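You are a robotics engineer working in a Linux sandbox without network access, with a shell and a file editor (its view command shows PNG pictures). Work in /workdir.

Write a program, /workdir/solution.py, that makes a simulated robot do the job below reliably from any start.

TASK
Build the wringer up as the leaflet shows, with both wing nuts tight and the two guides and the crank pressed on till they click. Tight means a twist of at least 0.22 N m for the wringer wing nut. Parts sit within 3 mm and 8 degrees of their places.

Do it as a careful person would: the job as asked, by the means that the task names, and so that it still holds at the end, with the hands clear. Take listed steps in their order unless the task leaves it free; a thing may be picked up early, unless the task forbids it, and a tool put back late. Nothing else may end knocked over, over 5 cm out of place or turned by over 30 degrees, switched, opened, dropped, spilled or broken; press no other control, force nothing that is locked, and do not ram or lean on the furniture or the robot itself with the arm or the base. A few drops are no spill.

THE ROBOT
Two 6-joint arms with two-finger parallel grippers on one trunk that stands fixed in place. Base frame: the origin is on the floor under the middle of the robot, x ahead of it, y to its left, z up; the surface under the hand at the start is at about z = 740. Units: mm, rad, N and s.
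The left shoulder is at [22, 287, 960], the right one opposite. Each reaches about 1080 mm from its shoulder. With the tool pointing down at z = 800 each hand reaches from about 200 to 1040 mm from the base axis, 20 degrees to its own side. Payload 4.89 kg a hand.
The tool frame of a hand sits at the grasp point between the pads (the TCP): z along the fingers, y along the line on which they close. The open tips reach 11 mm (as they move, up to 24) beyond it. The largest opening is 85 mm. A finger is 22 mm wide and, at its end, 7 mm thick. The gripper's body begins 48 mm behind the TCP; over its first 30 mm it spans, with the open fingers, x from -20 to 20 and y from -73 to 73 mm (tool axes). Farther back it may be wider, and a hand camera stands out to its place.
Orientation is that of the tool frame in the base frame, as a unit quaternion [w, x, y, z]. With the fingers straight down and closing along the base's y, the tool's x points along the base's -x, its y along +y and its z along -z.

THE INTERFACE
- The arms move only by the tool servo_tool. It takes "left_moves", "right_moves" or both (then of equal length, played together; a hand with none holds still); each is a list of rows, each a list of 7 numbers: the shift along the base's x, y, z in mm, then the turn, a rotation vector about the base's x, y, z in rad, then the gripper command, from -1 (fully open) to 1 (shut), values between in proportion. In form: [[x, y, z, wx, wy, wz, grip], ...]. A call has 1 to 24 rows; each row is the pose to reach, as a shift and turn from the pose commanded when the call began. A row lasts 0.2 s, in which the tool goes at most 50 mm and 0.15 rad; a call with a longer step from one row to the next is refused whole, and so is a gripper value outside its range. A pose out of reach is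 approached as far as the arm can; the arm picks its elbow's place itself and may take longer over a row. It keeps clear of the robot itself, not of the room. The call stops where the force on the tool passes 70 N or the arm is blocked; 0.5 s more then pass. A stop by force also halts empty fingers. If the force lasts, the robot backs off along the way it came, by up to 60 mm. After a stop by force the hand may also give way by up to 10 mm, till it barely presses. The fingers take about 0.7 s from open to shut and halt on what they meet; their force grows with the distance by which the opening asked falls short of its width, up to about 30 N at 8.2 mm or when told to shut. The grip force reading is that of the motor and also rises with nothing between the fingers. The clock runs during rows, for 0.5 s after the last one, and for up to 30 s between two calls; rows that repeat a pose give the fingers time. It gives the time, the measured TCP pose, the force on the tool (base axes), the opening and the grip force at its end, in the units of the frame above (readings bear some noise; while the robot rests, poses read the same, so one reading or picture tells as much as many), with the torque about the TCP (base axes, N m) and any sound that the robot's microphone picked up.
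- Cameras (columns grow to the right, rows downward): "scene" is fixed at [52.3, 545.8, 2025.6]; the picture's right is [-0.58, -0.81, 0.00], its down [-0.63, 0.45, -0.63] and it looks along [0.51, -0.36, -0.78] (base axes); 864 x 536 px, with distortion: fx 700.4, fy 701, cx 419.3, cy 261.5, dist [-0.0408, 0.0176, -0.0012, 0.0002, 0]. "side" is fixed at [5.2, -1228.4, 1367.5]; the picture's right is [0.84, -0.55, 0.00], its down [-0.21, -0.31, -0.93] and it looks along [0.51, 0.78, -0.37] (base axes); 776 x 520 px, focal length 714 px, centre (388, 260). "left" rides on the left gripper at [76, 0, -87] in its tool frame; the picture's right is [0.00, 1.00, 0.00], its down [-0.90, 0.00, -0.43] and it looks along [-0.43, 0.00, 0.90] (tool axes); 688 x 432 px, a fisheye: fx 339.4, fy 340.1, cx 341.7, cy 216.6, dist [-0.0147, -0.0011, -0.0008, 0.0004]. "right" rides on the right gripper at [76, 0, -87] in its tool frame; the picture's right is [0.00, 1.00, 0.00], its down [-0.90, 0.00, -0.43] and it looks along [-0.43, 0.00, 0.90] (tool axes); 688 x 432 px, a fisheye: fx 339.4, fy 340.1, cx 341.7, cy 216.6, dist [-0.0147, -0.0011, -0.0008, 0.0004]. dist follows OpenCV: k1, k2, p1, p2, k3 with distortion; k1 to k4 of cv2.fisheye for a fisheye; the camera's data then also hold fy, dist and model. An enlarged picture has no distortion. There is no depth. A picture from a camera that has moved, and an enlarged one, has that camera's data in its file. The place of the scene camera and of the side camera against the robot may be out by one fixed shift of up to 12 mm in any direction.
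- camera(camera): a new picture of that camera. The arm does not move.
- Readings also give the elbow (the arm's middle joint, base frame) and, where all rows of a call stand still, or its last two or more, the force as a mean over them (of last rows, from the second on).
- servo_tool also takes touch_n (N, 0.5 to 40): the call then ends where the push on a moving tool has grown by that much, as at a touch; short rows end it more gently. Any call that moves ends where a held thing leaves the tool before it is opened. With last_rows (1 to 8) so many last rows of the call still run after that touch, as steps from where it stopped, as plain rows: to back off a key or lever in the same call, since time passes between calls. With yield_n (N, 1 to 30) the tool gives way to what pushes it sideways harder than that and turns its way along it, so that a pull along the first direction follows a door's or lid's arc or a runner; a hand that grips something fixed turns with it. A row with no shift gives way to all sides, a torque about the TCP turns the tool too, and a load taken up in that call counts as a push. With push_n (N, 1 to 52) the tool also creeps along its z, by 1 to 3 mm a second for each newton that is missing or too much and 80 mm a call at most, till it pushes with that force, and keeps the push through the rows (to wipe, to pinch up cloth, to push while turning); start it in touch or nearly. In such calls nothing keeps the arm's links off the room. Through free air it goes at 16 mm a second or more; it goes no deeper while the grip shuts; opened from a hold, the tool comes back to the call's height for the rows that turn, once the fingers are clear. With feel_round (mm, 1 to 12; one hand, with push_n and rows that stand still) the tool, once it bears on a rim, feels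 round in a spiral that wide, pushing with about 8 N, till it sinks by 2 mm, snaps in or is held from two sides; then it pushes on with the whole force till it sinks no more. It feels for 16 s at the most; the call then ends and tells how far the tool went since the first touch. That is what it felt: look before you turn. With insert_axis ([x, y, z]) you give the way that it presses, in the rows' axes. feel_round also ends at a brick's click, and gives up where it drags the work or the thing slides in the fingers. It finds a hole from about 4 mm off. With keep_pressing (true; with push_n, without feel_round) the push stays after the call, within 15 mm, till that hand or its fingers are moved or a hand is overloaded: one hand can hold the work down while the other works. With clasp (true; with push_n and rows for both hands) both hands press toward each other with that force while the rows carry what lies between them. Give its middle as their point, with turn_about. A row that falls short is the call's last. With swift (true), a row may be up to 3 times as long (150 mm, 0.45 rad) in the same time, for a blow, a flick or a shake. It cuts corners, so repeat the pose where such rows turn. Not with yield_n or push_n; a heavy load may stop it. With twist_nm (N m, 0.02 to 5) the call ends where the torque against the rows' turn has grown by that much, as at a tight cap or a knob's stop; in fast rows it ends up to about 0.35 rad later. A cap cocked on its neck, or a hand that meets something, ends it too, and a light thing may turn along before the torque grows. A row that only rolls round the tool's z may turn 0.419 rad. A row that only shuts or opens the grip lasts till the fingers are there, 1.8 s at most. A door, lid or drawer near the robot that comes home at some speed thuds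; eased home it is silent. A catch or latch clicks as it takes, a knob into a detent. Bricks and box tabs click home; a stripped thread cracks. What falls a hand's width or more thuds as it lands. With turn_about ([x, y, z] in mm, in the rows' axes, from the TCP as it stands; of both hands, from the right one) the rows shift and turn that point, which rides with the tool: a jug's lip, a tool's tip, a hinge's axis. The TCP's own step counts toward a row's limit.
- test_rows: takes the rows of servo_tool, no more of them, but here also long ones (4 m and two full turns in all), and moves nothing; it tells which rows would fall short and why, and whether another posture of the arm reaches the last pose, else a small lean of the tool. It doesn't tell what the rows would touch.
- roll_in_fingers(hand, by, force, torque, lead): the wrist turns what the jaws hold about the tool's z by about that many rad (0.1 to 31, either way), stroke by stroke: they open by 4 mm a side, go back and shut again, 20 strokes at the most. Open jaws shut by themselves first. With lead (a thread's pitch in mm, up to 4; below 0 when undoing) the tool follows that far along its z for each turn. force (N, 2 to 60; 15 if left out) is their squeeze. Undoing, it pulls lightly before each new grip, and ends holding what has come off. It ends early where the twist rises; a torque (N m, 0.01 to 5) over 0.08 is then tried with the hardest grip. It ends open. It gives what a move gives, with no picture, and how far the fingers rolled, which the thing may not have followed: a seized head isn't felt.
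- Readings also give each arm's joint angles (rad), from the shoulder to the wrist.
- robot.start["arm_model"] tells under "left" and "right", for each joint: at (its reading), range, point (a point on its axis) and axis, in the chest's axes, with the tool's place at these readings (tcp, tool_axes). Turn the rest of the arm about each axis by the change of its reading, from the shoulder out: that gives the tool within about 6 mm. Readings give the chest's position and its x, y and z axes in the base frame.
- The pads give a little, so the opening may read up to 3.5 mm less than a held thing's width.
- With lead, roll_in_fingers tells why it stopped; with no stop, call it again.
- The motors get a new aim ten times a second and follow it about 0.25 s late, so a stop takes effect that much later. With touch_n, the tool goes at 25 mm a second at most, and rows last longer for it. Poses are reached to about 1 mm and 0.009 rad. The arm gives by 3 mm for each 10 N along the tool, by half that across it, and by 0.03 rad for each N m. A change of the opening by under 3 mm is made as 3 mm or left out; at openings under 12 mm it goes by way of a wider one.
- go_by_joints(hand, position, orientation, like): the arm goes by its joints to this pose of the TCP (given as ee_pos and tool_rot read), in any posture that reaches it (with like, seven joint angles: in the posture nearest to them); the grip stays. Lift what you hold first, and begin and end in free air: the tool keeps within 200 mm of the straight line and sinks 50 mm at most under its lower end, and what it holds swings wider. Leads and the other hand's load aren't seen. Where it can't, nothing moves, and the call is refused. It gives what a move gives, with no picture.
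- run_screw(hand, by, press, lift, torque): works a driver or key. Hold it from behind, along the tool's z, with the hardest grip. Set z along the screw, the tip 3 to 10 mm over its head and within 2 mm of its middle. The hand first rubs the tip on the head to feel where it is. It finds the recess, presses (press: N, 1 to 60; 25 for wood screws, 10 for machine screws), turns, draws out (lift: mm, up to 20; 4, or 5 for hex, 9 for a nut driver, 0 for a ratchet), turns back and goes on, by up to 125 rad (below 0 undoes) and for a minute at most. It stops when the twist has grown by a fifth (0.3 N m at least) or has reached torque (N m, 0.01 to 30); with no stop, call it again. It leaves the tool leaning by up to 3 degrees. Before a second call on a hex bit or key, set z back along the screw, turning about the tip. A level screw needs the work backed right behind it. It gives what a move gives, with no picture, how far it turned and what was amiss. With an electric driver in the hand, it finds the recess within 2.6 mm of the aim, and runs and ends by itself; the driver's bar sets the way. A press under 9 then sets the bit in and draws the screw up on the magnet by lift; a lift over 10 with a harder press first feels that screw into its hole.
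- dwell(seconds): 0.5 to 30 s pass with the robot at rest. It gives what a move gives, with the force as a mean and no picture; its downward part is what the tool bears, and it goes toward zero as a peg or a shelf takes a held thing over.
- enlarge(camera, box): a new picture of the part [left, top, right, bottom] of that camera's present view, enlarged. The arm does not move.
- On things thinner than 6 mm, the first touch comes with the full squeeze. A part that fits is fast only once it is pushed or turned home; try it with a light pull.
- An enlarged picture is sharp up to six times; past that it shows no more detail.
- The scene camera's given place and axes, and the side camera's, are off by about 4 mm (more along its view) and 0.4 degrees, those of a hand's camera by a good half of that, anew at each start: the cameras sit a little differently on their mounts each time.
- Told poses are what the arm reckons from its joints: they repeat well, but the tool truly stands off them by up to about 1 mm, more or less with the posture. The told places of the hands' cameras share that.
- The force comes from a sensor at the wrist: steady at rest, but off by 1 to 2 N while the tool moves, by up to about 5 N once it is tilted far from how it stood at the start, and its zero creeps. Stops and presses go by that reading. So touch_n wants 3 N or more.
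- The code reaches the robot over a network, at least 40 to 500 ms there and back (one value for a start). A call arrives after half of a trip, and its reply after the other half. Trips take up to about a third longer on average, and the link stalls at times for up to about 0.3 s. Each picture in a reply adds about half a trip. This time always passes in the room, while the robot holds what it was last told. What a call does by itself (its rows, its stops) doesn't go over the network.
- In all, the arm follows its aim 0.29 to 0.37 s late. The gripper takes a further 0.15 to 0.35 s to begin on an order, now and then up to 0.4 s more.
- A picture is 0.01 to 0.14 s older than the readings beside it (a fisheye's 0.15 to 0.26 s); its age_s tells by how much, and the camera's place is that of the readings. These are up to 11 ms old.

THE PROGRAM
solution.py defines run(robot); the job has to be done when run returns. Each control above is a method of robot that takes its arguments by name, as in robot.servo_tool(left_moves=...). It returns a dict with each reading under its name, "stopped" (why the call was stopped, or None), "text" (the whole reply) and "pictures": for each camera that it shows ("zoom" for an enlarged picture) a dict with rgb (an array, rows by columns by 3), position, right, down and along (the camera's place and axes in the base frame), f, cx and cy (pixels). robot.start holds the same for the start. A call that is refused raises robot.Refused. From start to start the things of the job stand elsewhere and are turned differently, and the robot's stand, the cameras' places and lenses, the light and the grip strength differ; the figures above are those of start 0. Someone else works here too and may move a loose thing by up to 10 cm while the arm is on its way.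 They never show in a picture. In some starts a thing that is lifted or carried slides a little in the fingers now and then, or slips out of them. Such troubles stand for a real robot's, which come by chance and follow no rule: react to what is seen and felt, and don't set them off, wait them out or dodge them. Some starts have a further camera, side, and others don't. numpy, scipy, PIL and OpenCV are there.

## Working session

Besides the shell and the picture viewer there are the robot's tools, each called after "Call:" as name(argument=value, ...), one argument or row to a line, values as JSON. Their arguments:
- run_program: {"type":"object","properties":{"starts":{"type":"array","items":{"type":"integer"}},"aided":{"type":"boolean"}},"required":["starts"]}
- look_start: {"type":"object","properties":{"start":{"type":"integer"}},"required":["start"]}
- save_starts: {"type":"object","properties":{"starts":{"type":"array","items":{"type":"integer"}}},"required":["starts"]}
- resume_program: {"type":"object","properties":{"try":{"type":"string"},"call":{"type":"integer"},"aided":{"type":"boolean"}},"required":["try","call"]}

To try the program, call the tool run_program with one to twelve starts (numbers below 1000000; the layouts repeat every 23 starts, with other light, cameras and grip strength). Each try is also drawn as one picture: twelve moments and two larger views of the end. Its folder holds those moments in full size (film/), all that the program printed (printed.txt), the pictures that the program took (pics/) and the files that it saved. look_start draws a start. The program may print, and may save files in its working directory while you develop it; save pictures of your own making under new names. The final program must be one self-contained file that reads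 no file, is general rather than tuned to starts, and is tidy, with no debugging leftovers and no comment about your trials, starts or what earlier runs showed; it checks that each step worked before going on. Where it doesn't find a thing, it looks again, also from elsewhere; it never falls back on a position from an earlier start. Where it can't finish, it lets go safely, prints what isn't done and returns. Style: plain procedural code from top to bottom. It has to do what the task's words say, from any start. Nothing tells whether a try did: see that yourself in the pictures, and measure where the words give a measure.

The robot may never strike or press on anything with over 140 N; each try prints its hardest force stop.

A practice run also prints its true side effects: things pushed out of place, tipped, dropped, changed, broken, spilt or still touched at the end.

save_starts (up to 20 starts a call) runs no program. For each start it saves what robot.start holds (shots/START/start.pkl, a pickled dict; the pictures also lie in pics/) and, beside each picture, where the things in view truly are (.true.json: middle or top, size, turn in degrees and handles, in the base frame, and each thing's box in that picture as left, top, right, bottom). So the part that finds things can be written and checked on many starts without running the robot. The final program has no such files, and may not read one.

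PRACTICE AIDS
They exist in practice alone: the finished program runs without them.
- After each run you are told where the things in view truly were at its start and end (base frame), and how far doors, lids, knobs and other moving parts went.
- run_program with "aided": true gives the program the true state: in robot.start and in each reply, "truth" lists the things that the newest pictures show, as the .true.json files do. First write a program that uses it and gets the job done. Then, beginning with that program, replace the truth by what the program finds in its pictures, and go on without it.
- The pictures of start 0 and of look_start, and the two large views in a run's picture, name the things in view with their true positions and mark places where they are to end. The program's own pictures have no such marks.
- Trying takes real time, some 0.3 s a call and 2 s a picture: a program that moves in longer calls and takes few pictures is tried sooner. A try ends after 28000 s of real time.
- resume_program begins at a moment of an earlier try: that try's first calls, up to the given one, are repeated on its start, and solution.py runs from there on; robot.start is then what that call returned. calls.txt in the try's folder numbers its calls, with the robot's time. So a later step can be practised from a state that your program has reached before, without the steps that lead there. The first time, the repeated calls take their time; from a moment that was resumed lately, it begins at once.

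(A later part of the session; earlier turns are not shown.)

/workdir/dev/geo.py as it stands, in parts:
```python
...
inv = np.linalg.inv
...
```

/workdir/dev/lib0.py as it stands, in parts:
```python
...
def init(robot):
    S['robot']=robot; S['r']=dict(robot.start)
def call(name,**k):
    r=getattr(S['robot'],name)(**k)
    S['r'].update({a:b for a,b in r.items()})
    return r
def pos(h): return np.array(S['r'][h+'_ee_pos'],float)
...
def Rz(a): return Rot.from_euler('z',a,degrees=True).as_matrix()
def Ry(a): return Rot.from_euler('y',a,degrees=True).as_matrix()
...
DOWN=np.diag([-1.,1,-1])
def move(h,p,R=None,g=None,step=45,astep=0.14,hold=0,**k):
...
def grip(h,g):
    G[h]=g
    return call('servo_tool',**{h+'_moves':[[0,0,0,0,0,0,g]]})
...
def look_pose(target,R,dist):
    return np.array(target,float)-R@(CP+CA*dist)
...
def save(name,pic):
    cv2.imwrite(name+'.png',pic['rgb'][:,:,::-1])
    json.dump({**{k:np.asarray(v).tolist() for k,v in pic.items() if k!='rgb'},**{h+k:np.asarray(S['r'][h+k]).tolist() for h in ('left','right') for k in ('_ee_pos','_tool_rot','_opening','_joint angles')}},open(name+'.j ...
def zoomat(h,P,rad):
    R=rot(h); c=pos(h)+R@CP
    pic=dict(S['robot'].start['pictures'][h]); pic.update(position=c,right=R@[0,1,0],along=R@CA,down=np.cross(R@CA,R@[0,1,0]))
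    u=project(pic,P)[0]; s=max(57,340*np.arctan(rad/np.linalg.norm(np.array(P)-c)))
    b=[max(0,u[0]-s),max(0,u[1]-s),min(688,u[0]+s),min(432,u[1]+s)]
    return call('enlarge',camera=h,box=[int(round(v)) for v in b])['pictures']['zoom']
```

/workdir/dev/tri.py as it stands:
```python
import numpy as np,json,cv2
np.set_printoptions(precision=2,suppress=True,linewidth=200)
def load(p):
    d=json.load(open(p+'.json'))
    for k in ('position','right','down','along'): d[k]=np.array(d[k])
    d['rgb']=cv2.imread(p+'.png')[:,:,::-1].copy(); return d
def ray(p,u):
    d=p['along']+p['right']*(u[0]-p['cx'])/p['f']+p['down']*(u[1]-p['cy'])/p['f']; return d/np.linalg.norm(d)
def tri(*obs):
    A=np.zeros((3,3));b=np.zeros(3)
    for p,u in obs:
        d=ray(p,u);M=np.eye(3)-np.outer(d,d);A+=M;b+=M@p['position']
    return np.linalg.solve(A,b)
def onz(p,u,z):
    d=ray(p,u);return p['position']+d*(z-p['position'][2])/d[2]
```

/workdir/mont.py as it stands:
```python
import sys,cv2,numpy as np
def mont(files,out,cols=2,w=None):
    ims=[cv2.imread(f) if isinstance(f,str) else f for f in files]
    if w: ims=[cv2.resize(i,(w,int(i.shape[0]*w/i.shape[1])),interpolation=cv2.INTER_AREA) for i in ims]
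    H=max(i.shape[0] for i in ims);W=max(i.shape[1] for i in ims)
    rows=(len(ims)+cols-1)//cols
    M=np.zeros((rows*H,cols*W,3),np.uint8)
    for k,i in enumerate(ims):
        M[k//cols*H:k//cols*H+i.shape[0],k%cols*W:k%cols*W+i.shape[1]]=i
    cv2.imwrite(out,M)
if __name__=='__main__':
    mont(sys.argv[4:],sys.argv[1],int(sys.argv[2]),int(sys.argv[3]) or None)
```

View /workdir/pics/m1.png

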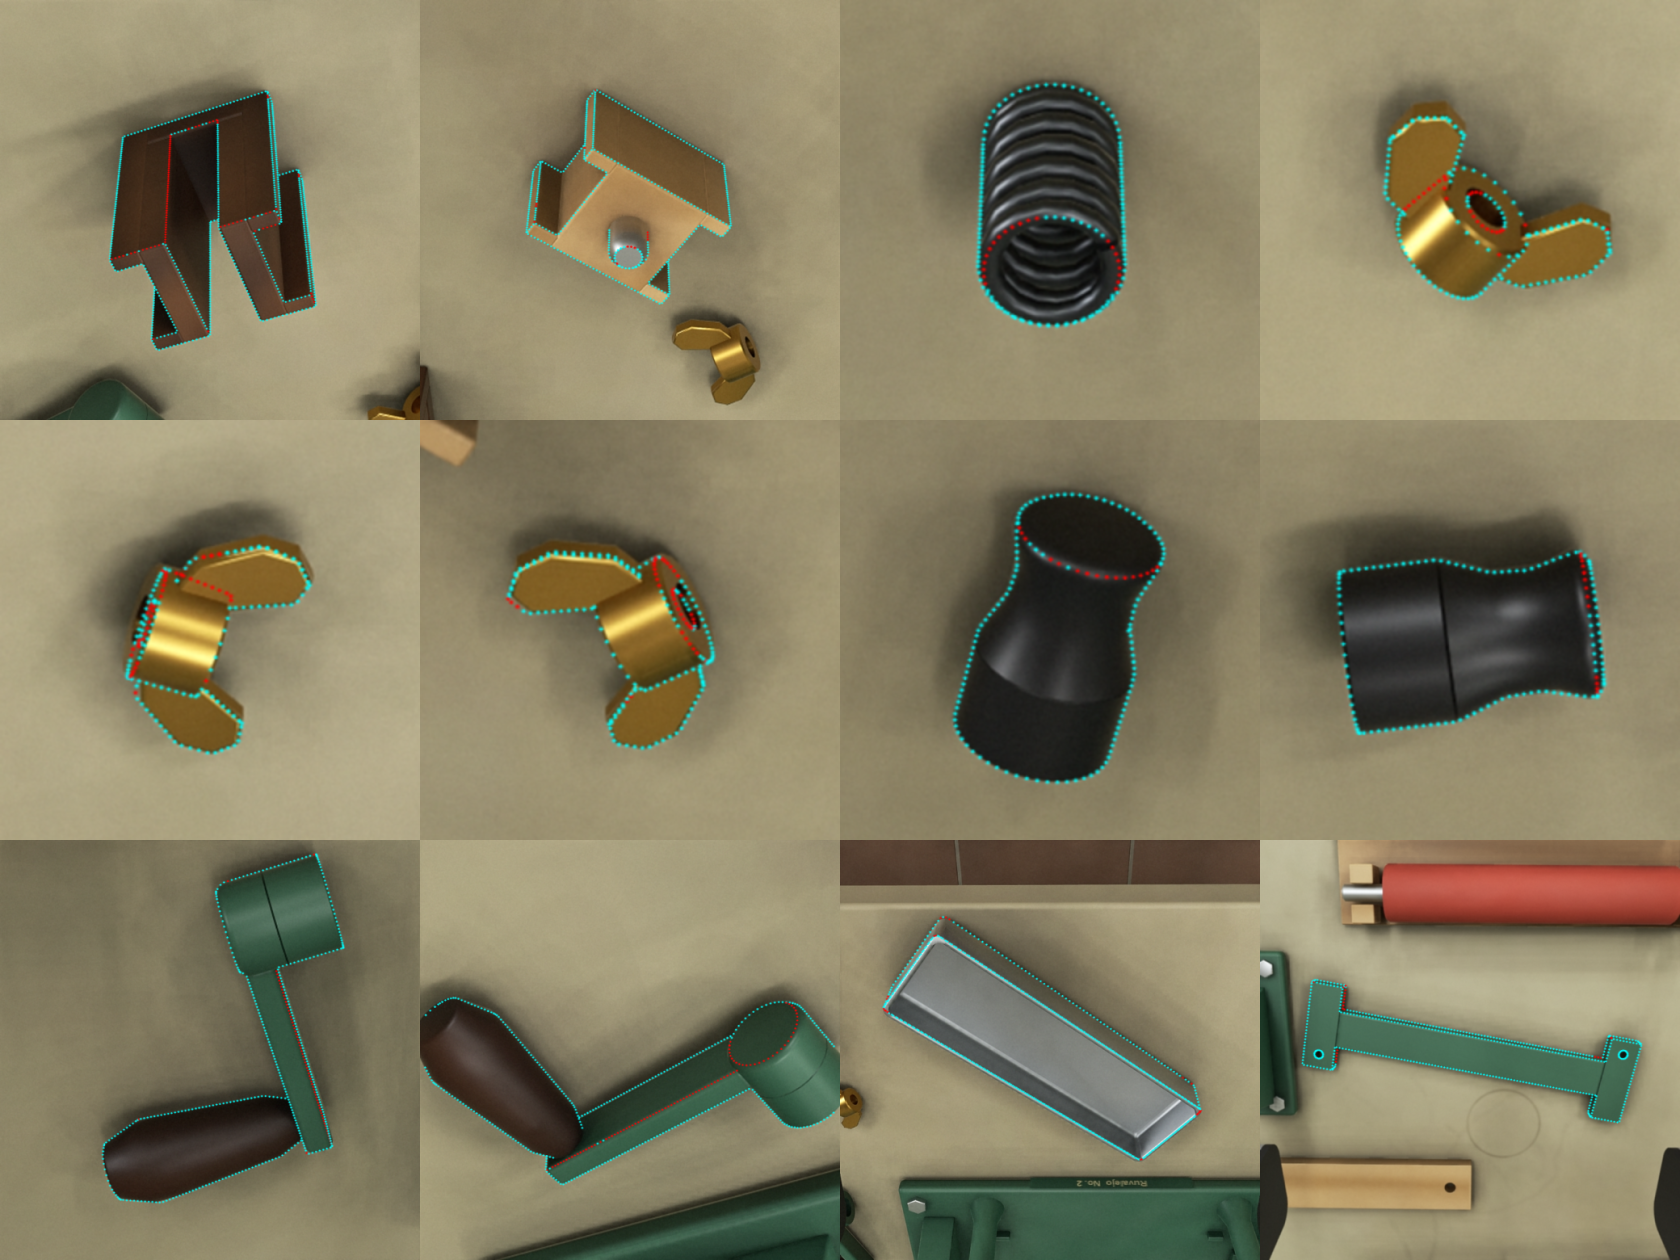

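```bash
cd /workdir
cat > dev/e3.py <<'E'
def run(robot):
    init(robot)
    T=robot.start['truth']; json.dump(T,open('truth.json','w'))
    fy=[t for t in T if t['name'].startswith('red')][0]['centre'][1]-330
    ys=np.array([-600,-300,0,300,600,850])
    for h,sg in (('right',-1),('left',1)):
        o='left' if sg<0 else 'right'
        move(o,[450,-sg*600,1130],DOWN)
        for k,y in enumerate(ys):
            if (y<=0)!=(sg<0): continue
            move(h,[740,y,1140],DOWN,hold=1)
            save(f's{k}',call('enlarge',camera=h,box=[124,0,564,432])['pictures']['zoom'])
            for i,t in enumerate(T):
                if np.argmin(abs(ys-t['centre'][1]))==k: save(f'p{i}',zoomat(h,t['centre'],max(t['size'])*.6+20))
        move(h,[740,fy+(-330 if sg<0 else 130),1140],DOWN)
        for j,g in enumerate((0.3,-0.3,-1)):
            grip(h,g); save(f'g{h}{j}',call('enlarge',camera=h,box=[164,150,524,432])['pictures']['zoom'])
        F=np.array([850,fy,820.]); B=np.array([60,sg*420,0.]); az=np.degrees(np.arctan2(*(F-B)[1::-1]))
        for j,(yaw,tilt) in enumerate(((0,0),(50,10),(-50,10),(0,30))):
            R=Rz(az+yaw)@Ry(-tilt)@DOWN; p=look_pose(F,R,430)
            d=np.linalg.norm((p-B)[:2]); p[:2]=B[:2]+(p-B)[:2]*min(1,790/d)
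            move(h,p,R,hold=1); save(f'c{h}{j}',zoomat(h,F,190))
    if abs(T[0]['centre'][0]-661)<1:
        h='left'; move(h,[700,300,1050],DOWN); rng=np.random.default_rng(0)
        def cp():
            p=call('enlarge',camera=h,box=[300,200,400,300])['pictures']['zoom']; return Rot.from_matrix(np.c_[p['right'],p['down'],p['along']])
        W=np.array([2,2,3,.025,.025,.04])
        call('servo_tool',left_moves=[list(W)+[-1],[0]*6+[-1]]); p0=pos(h);R0=cp();c=np.zeros(3)
        for i in range(8):
            d=rng.normal(size=3)*20;c+=d
            call('servo_tool',left_moves=[list(d*j/6)+[0,0,0,-1] for j in range(1,7)])
            a=(pos(h)-p0-c,(cp()*R0.inv()).as_rotvec()*1000)
            call('servo_tool',left_moves=[list(W)+[-1],[0]*6+[-1]])
            print(*a,'wiggled',pos(h)-p0-c,(cp()*R0.inv()).as_rotvec()*1000)
E
cat dev/lib0.py dev/e3.py > solution.py
```

```text
(no output)
```

Call:
run_program(
  starts=[23,8,10,11,14,17],
  aided=true,
)

```text
start 23: the program ran to its end; ended at 90 s after 95 calls; force stops 0; side effects: none; picture: runs/005_start23/film.png
truly, at the start (base frame, mm): drip trough middle [661.0, -141.0, 752.0], turned -128.0 degrees; forked axle block middle [623.0, -443.0, 768.0], turned -36.0 degrees; forked axle block middle [736.0, -375.0, 768.0], turned -90.0 degrees; cream driven roller middle [658.0, 216.0, 766.0], turned 180.0 degrees; red top roller middle [732.0, 230.0, 766.0], turned 0.0 degrees; pale pressure block middle [650.0, -588.0, 760.0], turned 0.0 degrees; pale pressure block middle [640.0, -296.0, 760.0], turned 146.0 degrees; steel coil spring middle [838.0, -505.0, 756.0], turned -66.0 degrees; steel coil spring middle [736.0, -609.0, 756.0], turned 119.0 degrees; green top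 yoke middle [855.0, 189.0, 746.0], turned -100.0 degrees; beech feed board middle [973.0, 87.0, 746.0], turned -90.0 degrees; wringer wing nut middle [721.0, -486.0, 748.0], turned -129.0 degrees; wringer wing nut middle [704.0, -268.0, 748.0], turned 29.0 degrees; black cloth guide middle [1088.0, -178.0, 751.0], turned 150.0 degrees; black cloth guide middle [871.0, -576.0, 751.0], turned 166.0 degrees; wringer crank middle [836.0, -311.0, 753.0], turned 17.0 degrees
truly, at the end (base frame, mm): drip trough middle [661.0, -141.0, 752.0], turned -128.0 degrees; forked axle block middle [623.0, -443.0, 768.0], turned -36.0 degrees; forked axle block middle [736.0, -375.0, 768.0], turned -90.0 degrees; cream driven roller middle [658.0, 216.0, 766.0], turned 180.0 degrees; red top roller middle [732.0, 230.0, 766.0], turned 0.0 degrees; pale pressure block middle [650.0, -588.0, 760.0], turned 0.0 degrees; pale pressure block middle [640.0, -296.0, 760.0], turned 146.0 degrees; steel coil spring middle [838.0, -505.0, 756.0], turned -66.0 degrees; steel coil spring middle [736.0, -609.0, 756.0], turned 119.0 degrees; green top yoke middle [855.0, 189.0, 746.0], turned -100.0 degrees; beech feed board middle [973.0, 87.0, 746.0], turned -90.0 degrees; wringer wing nut middle [721.0, -486.0, 748.0], turned -129.0 degrees; wringer wing nut middle [704.0, -268.0, 748.0], turned 29.0 degrees; black cloth guide middle [1088.0, -178.0, 751.0], turned 150.0 degrees; black cloth guide middle [871.0, -576.0, 751.0], turned 166.0 degrees; wringer crank middle [836.0, -311.0, 753.0], turned 17.0 degrees
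[-0.31  0.24 -0.91] [ 0.56 -0.    0.04] wiggled [-0.41  0.34 -0.61] [-0.68 -0.9  -1.41]
[ 0.39 -0.24 -0.94] [-0.16 -0.45 -1.65] wiggled [-0.11  0.26 -0.14] [-1.03 -1.97 -3.05]
[ 0.61 -0.09 -0.97] [-1.47 -1.21 -2.16] wiggled [ 0.31  0.11 -0.77] [-0.22 -1.3  -2.55]
[ 0.62 -0.02 -0.79] [ 0.61 -2.01 -1.94] wiggled [ 0.12  0.28 -0.99] [ 3.64  0.98 -1.91]
[ 0.62 -0.14 -0.67] [ 3.85  0.18 -1.65] wiggled [ 0.12  0.16 -0.77] [5.93 1.54 0.73]
[ 0.96 -0.36 -0.55] [5.77 0.98 1.26] wiggled [ 0.46 -0.36 -0.05] [-1.27 -1.57 -3.2 ]
[ 0.13 -0.21 -0.98] [-1.5  -1.39 -3.1 ] wiggled [ 0.13 -0.41 -0.48] [ 3.42  2.34 -2.1 ]
[-0.2   0.19 -0.61] [ 3.7   3.31 -2.41] wiggled [ 0.2   0.19 -0.51] [ 2.6   1.07 -3.86]

start 8: the program ran to its end; ended at 89 s after 60 calls; force stops 0; side effects: none; picture: runs/005_start8/film.png
truly, at the start (base frame, mm): drip trough middle [695.0, 385.0, 752.0], turned -71.0 degrees; forked axle block middle [715.0, 158.0, 768.0], turned 103.0 degrees; forked axle block middle [646.0, -81.0, 768.0], turned -8.0 degrees; cream driven roller middle [658.0, 666.0, 766.0], turned 180.0 degrees; red top roller middle [732.0, 680.0, 766.0], turned 0.0 degrees; pale pressure block middle [741.0, -45.0, 760.0], turned -39.0 degrees; pale pressure block middle [935.0, 412.0, 760.0], turned -22.0 degrees; steel coil spring middle [733.0, 100.0, 756.0], turned -131.0 degrees; steel coil spring middle [631.0, 18.0, 756.0], turned -139.0 degrees; green top yoke middle [812.0, 664.0, 746.0], turned -87.0 degrees; beech feed board middle [904.0, 781.0, 746.0], turned 82.0 degrees; wringer wing nut middle [1020.0, 295.0, 748.0], turned -134.0 degrees; wringer wing nut middle [1016.0, -15.0, 748.0], turned 70.0 degrees; black cloth guide middle [640.0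, 246.0, 751.0], turned 47.0 degrees; black cloth guide middle [781.0, 81.0, 751.0], turned 155.0 degrees; wringer crank middle [896.0, 97.0, 753.0], turned -27.0 degrees
truly, at the end (base frame, mm): drip trough middle [695.0, 385.0, 752.0], turned -71.0 degrees; forked axle block middle [715.0, 158.0, 768.0], turned 103.0 degrees; forked axle block middle [646.0, -81.0, 768.0], turned -8.0 degrees; cream driven roller middle [658.0, 666.0, 766.0], turned 180.0 degrees; red top roller middle [732.0, 680.0, 766.0], turned 0.0 degrees; pale pressure block middle [741.0, -45.0, 760.0], turned -39.0 degrees; pale pressure block middle [935.0, 412.0, 760.0], turned -22.0 degrees; steel coil spring middle [733.0, 100.0, 756.0], turned -131.0 degrees; steel coil spring middle [631.0, 18.0, 756.0], turned -139.0 degrees; green top yoke middle [812.0, 664.0, 746.0], turned -87.0 degrees; beech feed board middle [904.0, 781.0, 746.0], turned 82.0 degrees; wringer wing nut middle [1020.0, 295.0, 748.0], turned -134.0 degrees; wringer wing nut middle [1016.0, -15.0, 748.0], turned 70.0 degrees; black cloth guide middle [640.0, 246.0, 751.0], turned 47.0 degrees; black cloth guide middle [781.0, 81.0, 751.0], turned 155.0 degrees; wringer crank middle [896.0, 97.0, 753.0], turned -27.0 degrees

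start 10: the program ran to its end; ended at 81 s after 60 calls; force stops 0; side effects: none; picture: runs/005_start10/film.png
truly, at the start (base frame, mm): drip trough middle [644.0, 51.0, 752.0], turned -79.0 degrees; forked axle block middle [744.0, 54.0, 768.0], turned -175.0 degrees; forked axle block middle [684.0, -92.0, 768.0], turned 10.0 degrees; cream driven roller middle [658.0, 366.0, 766.0], turned 180.0 degrees; red top roller middle [732.0, 380.0, 766.0], turned 0.0 degrees; pale pressure block middle [932.0, 71.0, 760.0], turned 165.0 degrees; pale pressure block middle [750.0, -113.0, 760.0], turned 174.0 degrees; steel coil spring middle [680.0, -312.0, 756.0], turned 12.0 degrees; steel coil spring middle [766.0, -280.0, 756.0], turned 13.0 degrees; green top yoke middle [818.0, 370.0, 746.0], turned -90.0 degrees; beech feed board middle [922.0, 494.0, 746.0], turned -92.0 degrees; wringer wing nut middle [755.0, -53.0, 748.0], turned 51.0 degrees; wringer wing nut middle [1007.0, -174.0, 748.0], turned -160.0 degrees; black cloth guide middle [653.0, -185.0, 751.0], turned 29.0 degrees; black cloth guide middle [728.0, -358.0, 751.0], turned -46.0 degrees; wringer crank middle [893.0, -259.0, 753.0], turned 16.0 degrees
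truly, at the end (base frame, mm): drip trough middle [644.0, 51.0, 752.0], turned -79.0 degrees; forked axle block middle [744.0, 54.0, 768.0], turned -175.0 degrees; forked axle block middle [684.0, -92.0, 768.0], turned 10.0 degrees; cream driven roller middle [658.0, 366.0, 766.0], turned 180.0 degrees; red top roller middle [732.0, 380.0, 766.0], turned 0.0 degrees; pale pressure block middle [932.0, 71.0, 760.0], turned 165.0 degrees; pale pressure block middle [750.0, -113.0, 760.0], turned 174.0 degrees; steel coil spring middle [680.0, -312.0, 756.0], turned 12.0 degrees; steel coil spring middle [766.0, -280.0, 756.0], turned 13.0 degrees; green top yoke middle [818.0, 370.0, 746.0], turned -90.0 degrees; beech feed board middle [922.0, 494.0, 746.0], turned -92.0 degrees; wringer wing nut middle [755.0, -53.0, 748.0], turned 51.0 degrees; wringer wing nut middle [1007.0, -174.0, 748.0], turned -160.0 degrees; black cloth guide middle [653.0, -185.0, 751.0], turned 29.0 degrees; black cloth guide middle [728.0, -358.0, 751.0], turned -46.0 degrees; wringer crank middle [893.0, -259.0, 753.0], turned 16.0 degrees

start 11: the program ran to its end; ended at 70 s after 60 calls; force stops 0; side effects: none; picture: runs/005_start11/film.png
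truly, at the start (base frame, mm): drip trough middle [690.0, 71.0, 752.0], turned -88.0 degrees; forked axle block middle [740.0, -441.0, 768.0], turned -25.0 degrees; forked axle block middle [678.0, -68.0, 768.0], turned -165.0 degrees; cream driven roller middle [658.0, 366.0, 766.0], turned 180.0 degrees; red top roller middle [732.0, 380.0, 766.0], turned 0.0 degrees; pale pressure block middle [991.0, -35.0, 760.0], turned -130.0 degrees; pale pressure block middle [953.0, -285.0, 760.0], turned -111.0 degrees; steel coil spring middle [727.0, -331.0, 756.0], turned 178.0 degrees; steel coil spring middle [861.0, -303.0, 756.0], turned -81.0 degrees; green top yoke middle [916.0, 389.0, 746.0], turned -176.0 degrees; beech feed board middle [999.0, 176.0, 746.0], turned -85.0 degrees; wringer wing nut middle [870.0, -109.0, 748.0], turned 165.0 degrees; wringer wing nut middle [701.0, -149.0, 748.0], turned 147.0 degrees; black cloth guide middle [637.0, -157.0, 751.0], turned 172.0 degrees; black cloth guide middle [1059.0, -55.0, 751.0], turned -144.0 degrees; wringer crank middle [851.0, -209.0, 753.0], turned 10.0 degrees
truly, at the end (base frame, mm): drip trough middle [690.0, 71.0, 752.0], turned -88.0 degrees; forked axle block middle [740.0, -441.0, 768.0], turned -25.0 degrees; forked axle block middle [678.0, -68.0, 768.0], turned -165.0 degrees; cream driven roller middle [658.0, 366.0, 766.0], turned 180.0 degrees; red top roller middle [732.0, 380.0, 766.0], turned 0.0 degrees; pale pressure block middle [991.0, -35.0, 760.0], turned -130.0 degrees; pale pressure block middle [953.0, -285.0, 760.0], turned -111.0 degrees; steel coil spring middle [727.0, -331.0, 756.0], turned 178.0 degrees; steel coil spring middle [861.0, -303.0, 756.0], turned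 -81.0 degrees; green top yoke middle [916.0, 389.0, 746.0], turned -176.0 degrees; beech feed board middle [999.0, 176.0, 746.0], turned -85.0 degrees; wringer wing nut middle [870.0, -109.0, 748.0], turned 165.0 degrees; wringer wing nut middle [701.0, -149.0, 748.0], turned 147.0 degrees; black cloth guide middle [637.0, -157.0, 751.0], turned 172.0 degrees; black cloth guide middle [1059.0, -55.0, 751.0], turned -144.0 degrees; wringer crank middle [851.0, -209.0, 753.0], turned 10.0 degrees

start 14: the program ran to its end; ended at 67 s after 60 calls; force stops 0; side effects: none; picture: runs/005_start14/film.png
truly, at the start (base frame, mm): drip trough middle [731.0, -68.0, 752.0], turned 97.0 degrees; forked axle block middle [649.0, -78.0, 768.0], turned 165.0 degrees; forked axle block middle [674.0, -208.0, 768.0], turned 73.0 degrees; cream driven roller middle [658.0, 266.0, 766.0], turned 180.0 degrees; red top roller middle [732.0, 280.0, 766.0], turned 0.0 degrees; pale pressure block middle [966.0, -107.0, 760.0], turned 83.0 degrees; pale pressure block middle [689.0, -282.0, 760.0], turned 18.0 degrees; steel coil spring middle [922.0, -196.0, 756.0], turned 177.0 degrees; steel coil spring middle [877.0, -281.0, 756.0], turned -174.0 degrees; green top yoke middle [844.0, 279.0, 746.0], turned -85.0 degrees; beech feed board middle [952.0, 259.0, 746.0], turned 94.0 degrees; wringer wing nut middle [746.0, -468.0, 748.0], turned -123.0 degrees; wringer wing nut middle [705.0, -375.0, 748.0], turned -115.0 degrees; black cloth guide middle [1117.0, -312.0, 751.0], turned -87.0 degrees; black cloth guide middle [999.0, -376.0, 751.0], turned -60.0 degrees; wringer crank middle [901.0, -365.0, 753.0], turned -14.0 degrees
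truly, at the end (base frame, mm): drip trough middle [731.0, -68.0, 752.0], turned 97.0 degrees; forked axle block middle [649.0, -78.0, 768.0], turned 165.0 degrees; forked axle block middle [674.0, -208.0, 768.0], turned 73.0 degrees; cream driven roller middle [658.0, 266.0, 766.0], turned 180.0 degrees; red top roller middle [732.0, 280.0, 766.0], turned 0.0 degrees; pale pressure block middle [966.0, -107.0, 760.0], turned 83.0 degrees; pale pressure block middle [689.0, -282.0, 760.0], turned 18.0 degrees; steel coil spring middle [922.0, -196.0, 756.0], turned 177.0 degrees; steel coil spring middle [877.0, -281.0, 756.0], turned -174.0 degrees; green top yoke middle [844.0, 279.0, 746.0], turned -85.0 degrees; beech feed board middle [952.0, 259.0, 746.0], turned 94.0 degrees; wringer wing nut middle [746.0, -468.0, 748.0], turned -123.0 degrees; wringer wing nut middle [705.0, -375.0, 748.0], turned -115.0 degrees; black cloth guide middle [1117.0, -312.0, 751.0], turned -87.0 degrees; black cloth guide middle [999.0, -376.0, 751.0], turned -60.0 degrees; wringer crank middle [901.0, -365.0, 753.0], turned -14.0 degrees

start 17: the program ran to its end; ended at 96 s after 60 calls; force stops 0; side effects: none; picture: runs/005_start17/film.png
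truly, at the start (base frame, mm): drip trough middle [716.0, -162.0, 752.0], turned -78.0 degrees; forked axle block middle [980.0, -244.0, 768.0], turned -87.0 degrees; forked axle block middle [665.0, -414.0, 768.0], turned -159.0 degrees; cream driven roller middle [658.0, 216.0, 766.0], turned 180.0 degrees; red top roller middle [732.0, 230.0, 766.0], turned 0.0 degrees; pale pressure block middle [761.0, -469.0, 760.0], turned -83.0 degrees; pale pressure block middle [672.0, -331.0, 760.0], turned -178.0 degrees; steel coil spring middle [920.0, -218.0, 756.0], turned 59.0 degrees; steel coil spring middle [812.0, -380.0, 756.0], turned 5.0 degrees; green top yoke middle [878.0, 222.0, 746.0], turned -89.0 degrees; beech feed board middle [998.0, 267.0, 746.0], turned -107.0 degrees; wringer wing nut middle [940.0, -477.0, 748.0], turned 116.0 degrees; wringer wing nut middle [862.0, -521.0, 748.0], turned 107.0 degrees; black cloth guide middle [1036.0, -544.0, 751.0], turned 96.0 degrees; black cloth guide middle [886.0, -290.0, 751.0], turned -83.0 degrees; wringer crank middle [935.0, -385.0, 753.0], turned -1.0 degrees
truly, at the end (base frame, mm): drip trough middle [716.0, -162.0, 752.0], turned -78.0 degrees; forked axle block middle [980.0, -244.0, 768.0], turned -87.0 degrees; forked axle block middle [665.0, -414.0, 768.0], turned -159.0 degrees; cream driven roller middle [658.0, 216.0, 766.0], turned 180.0 degrees; red top roller middle [732.0, 230.0, 766.0], turned 0.0 degrees; pale pressure block middle [761.0, -469.0, 760.0], turned -83.0 degrees; pale pressure block middle [672.0, -331.0, 760.0], turned -178.0 degrees; steel coil spring middle [920.0, -218.0, 756.0], turned 59.0 degrees; steel coil spring middle [812.0, -380.0, 756.0], turned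 5.0 degrees; green top yoke middle [878.0, 222.0, 746.0], turned -89.0 degrees; beech feed board middle [998.0, 267.0, 746.0], turned -107.0 degrees; wringer wing nut middle [940.0, -477.0, 748.0], turned 116.0 degrees; wringer wing nut middle [862.0, -521.0, 748.0], turned 107.0 degrees; black cloth guide middle [1036.0, -544.0, 751.0], turned 96.0 degrees; black cloth guide middle [886.0, -290.0, 751.0], turned -83.0 degrees; wringer crank middle [935.0, -385.0, 753.0], turned -1.0 degrees
```

```bash
cd /workdir; python3 mont.py pics/m1.png 4 450 runs/005_start{23,8}/s{1,3}.png runs/005_start{10,11}/s{2,3}.png runs/005_start{14,17}/s1.png runs/005_start17/gleft{0,1}.png
```

```text
(no output)
```

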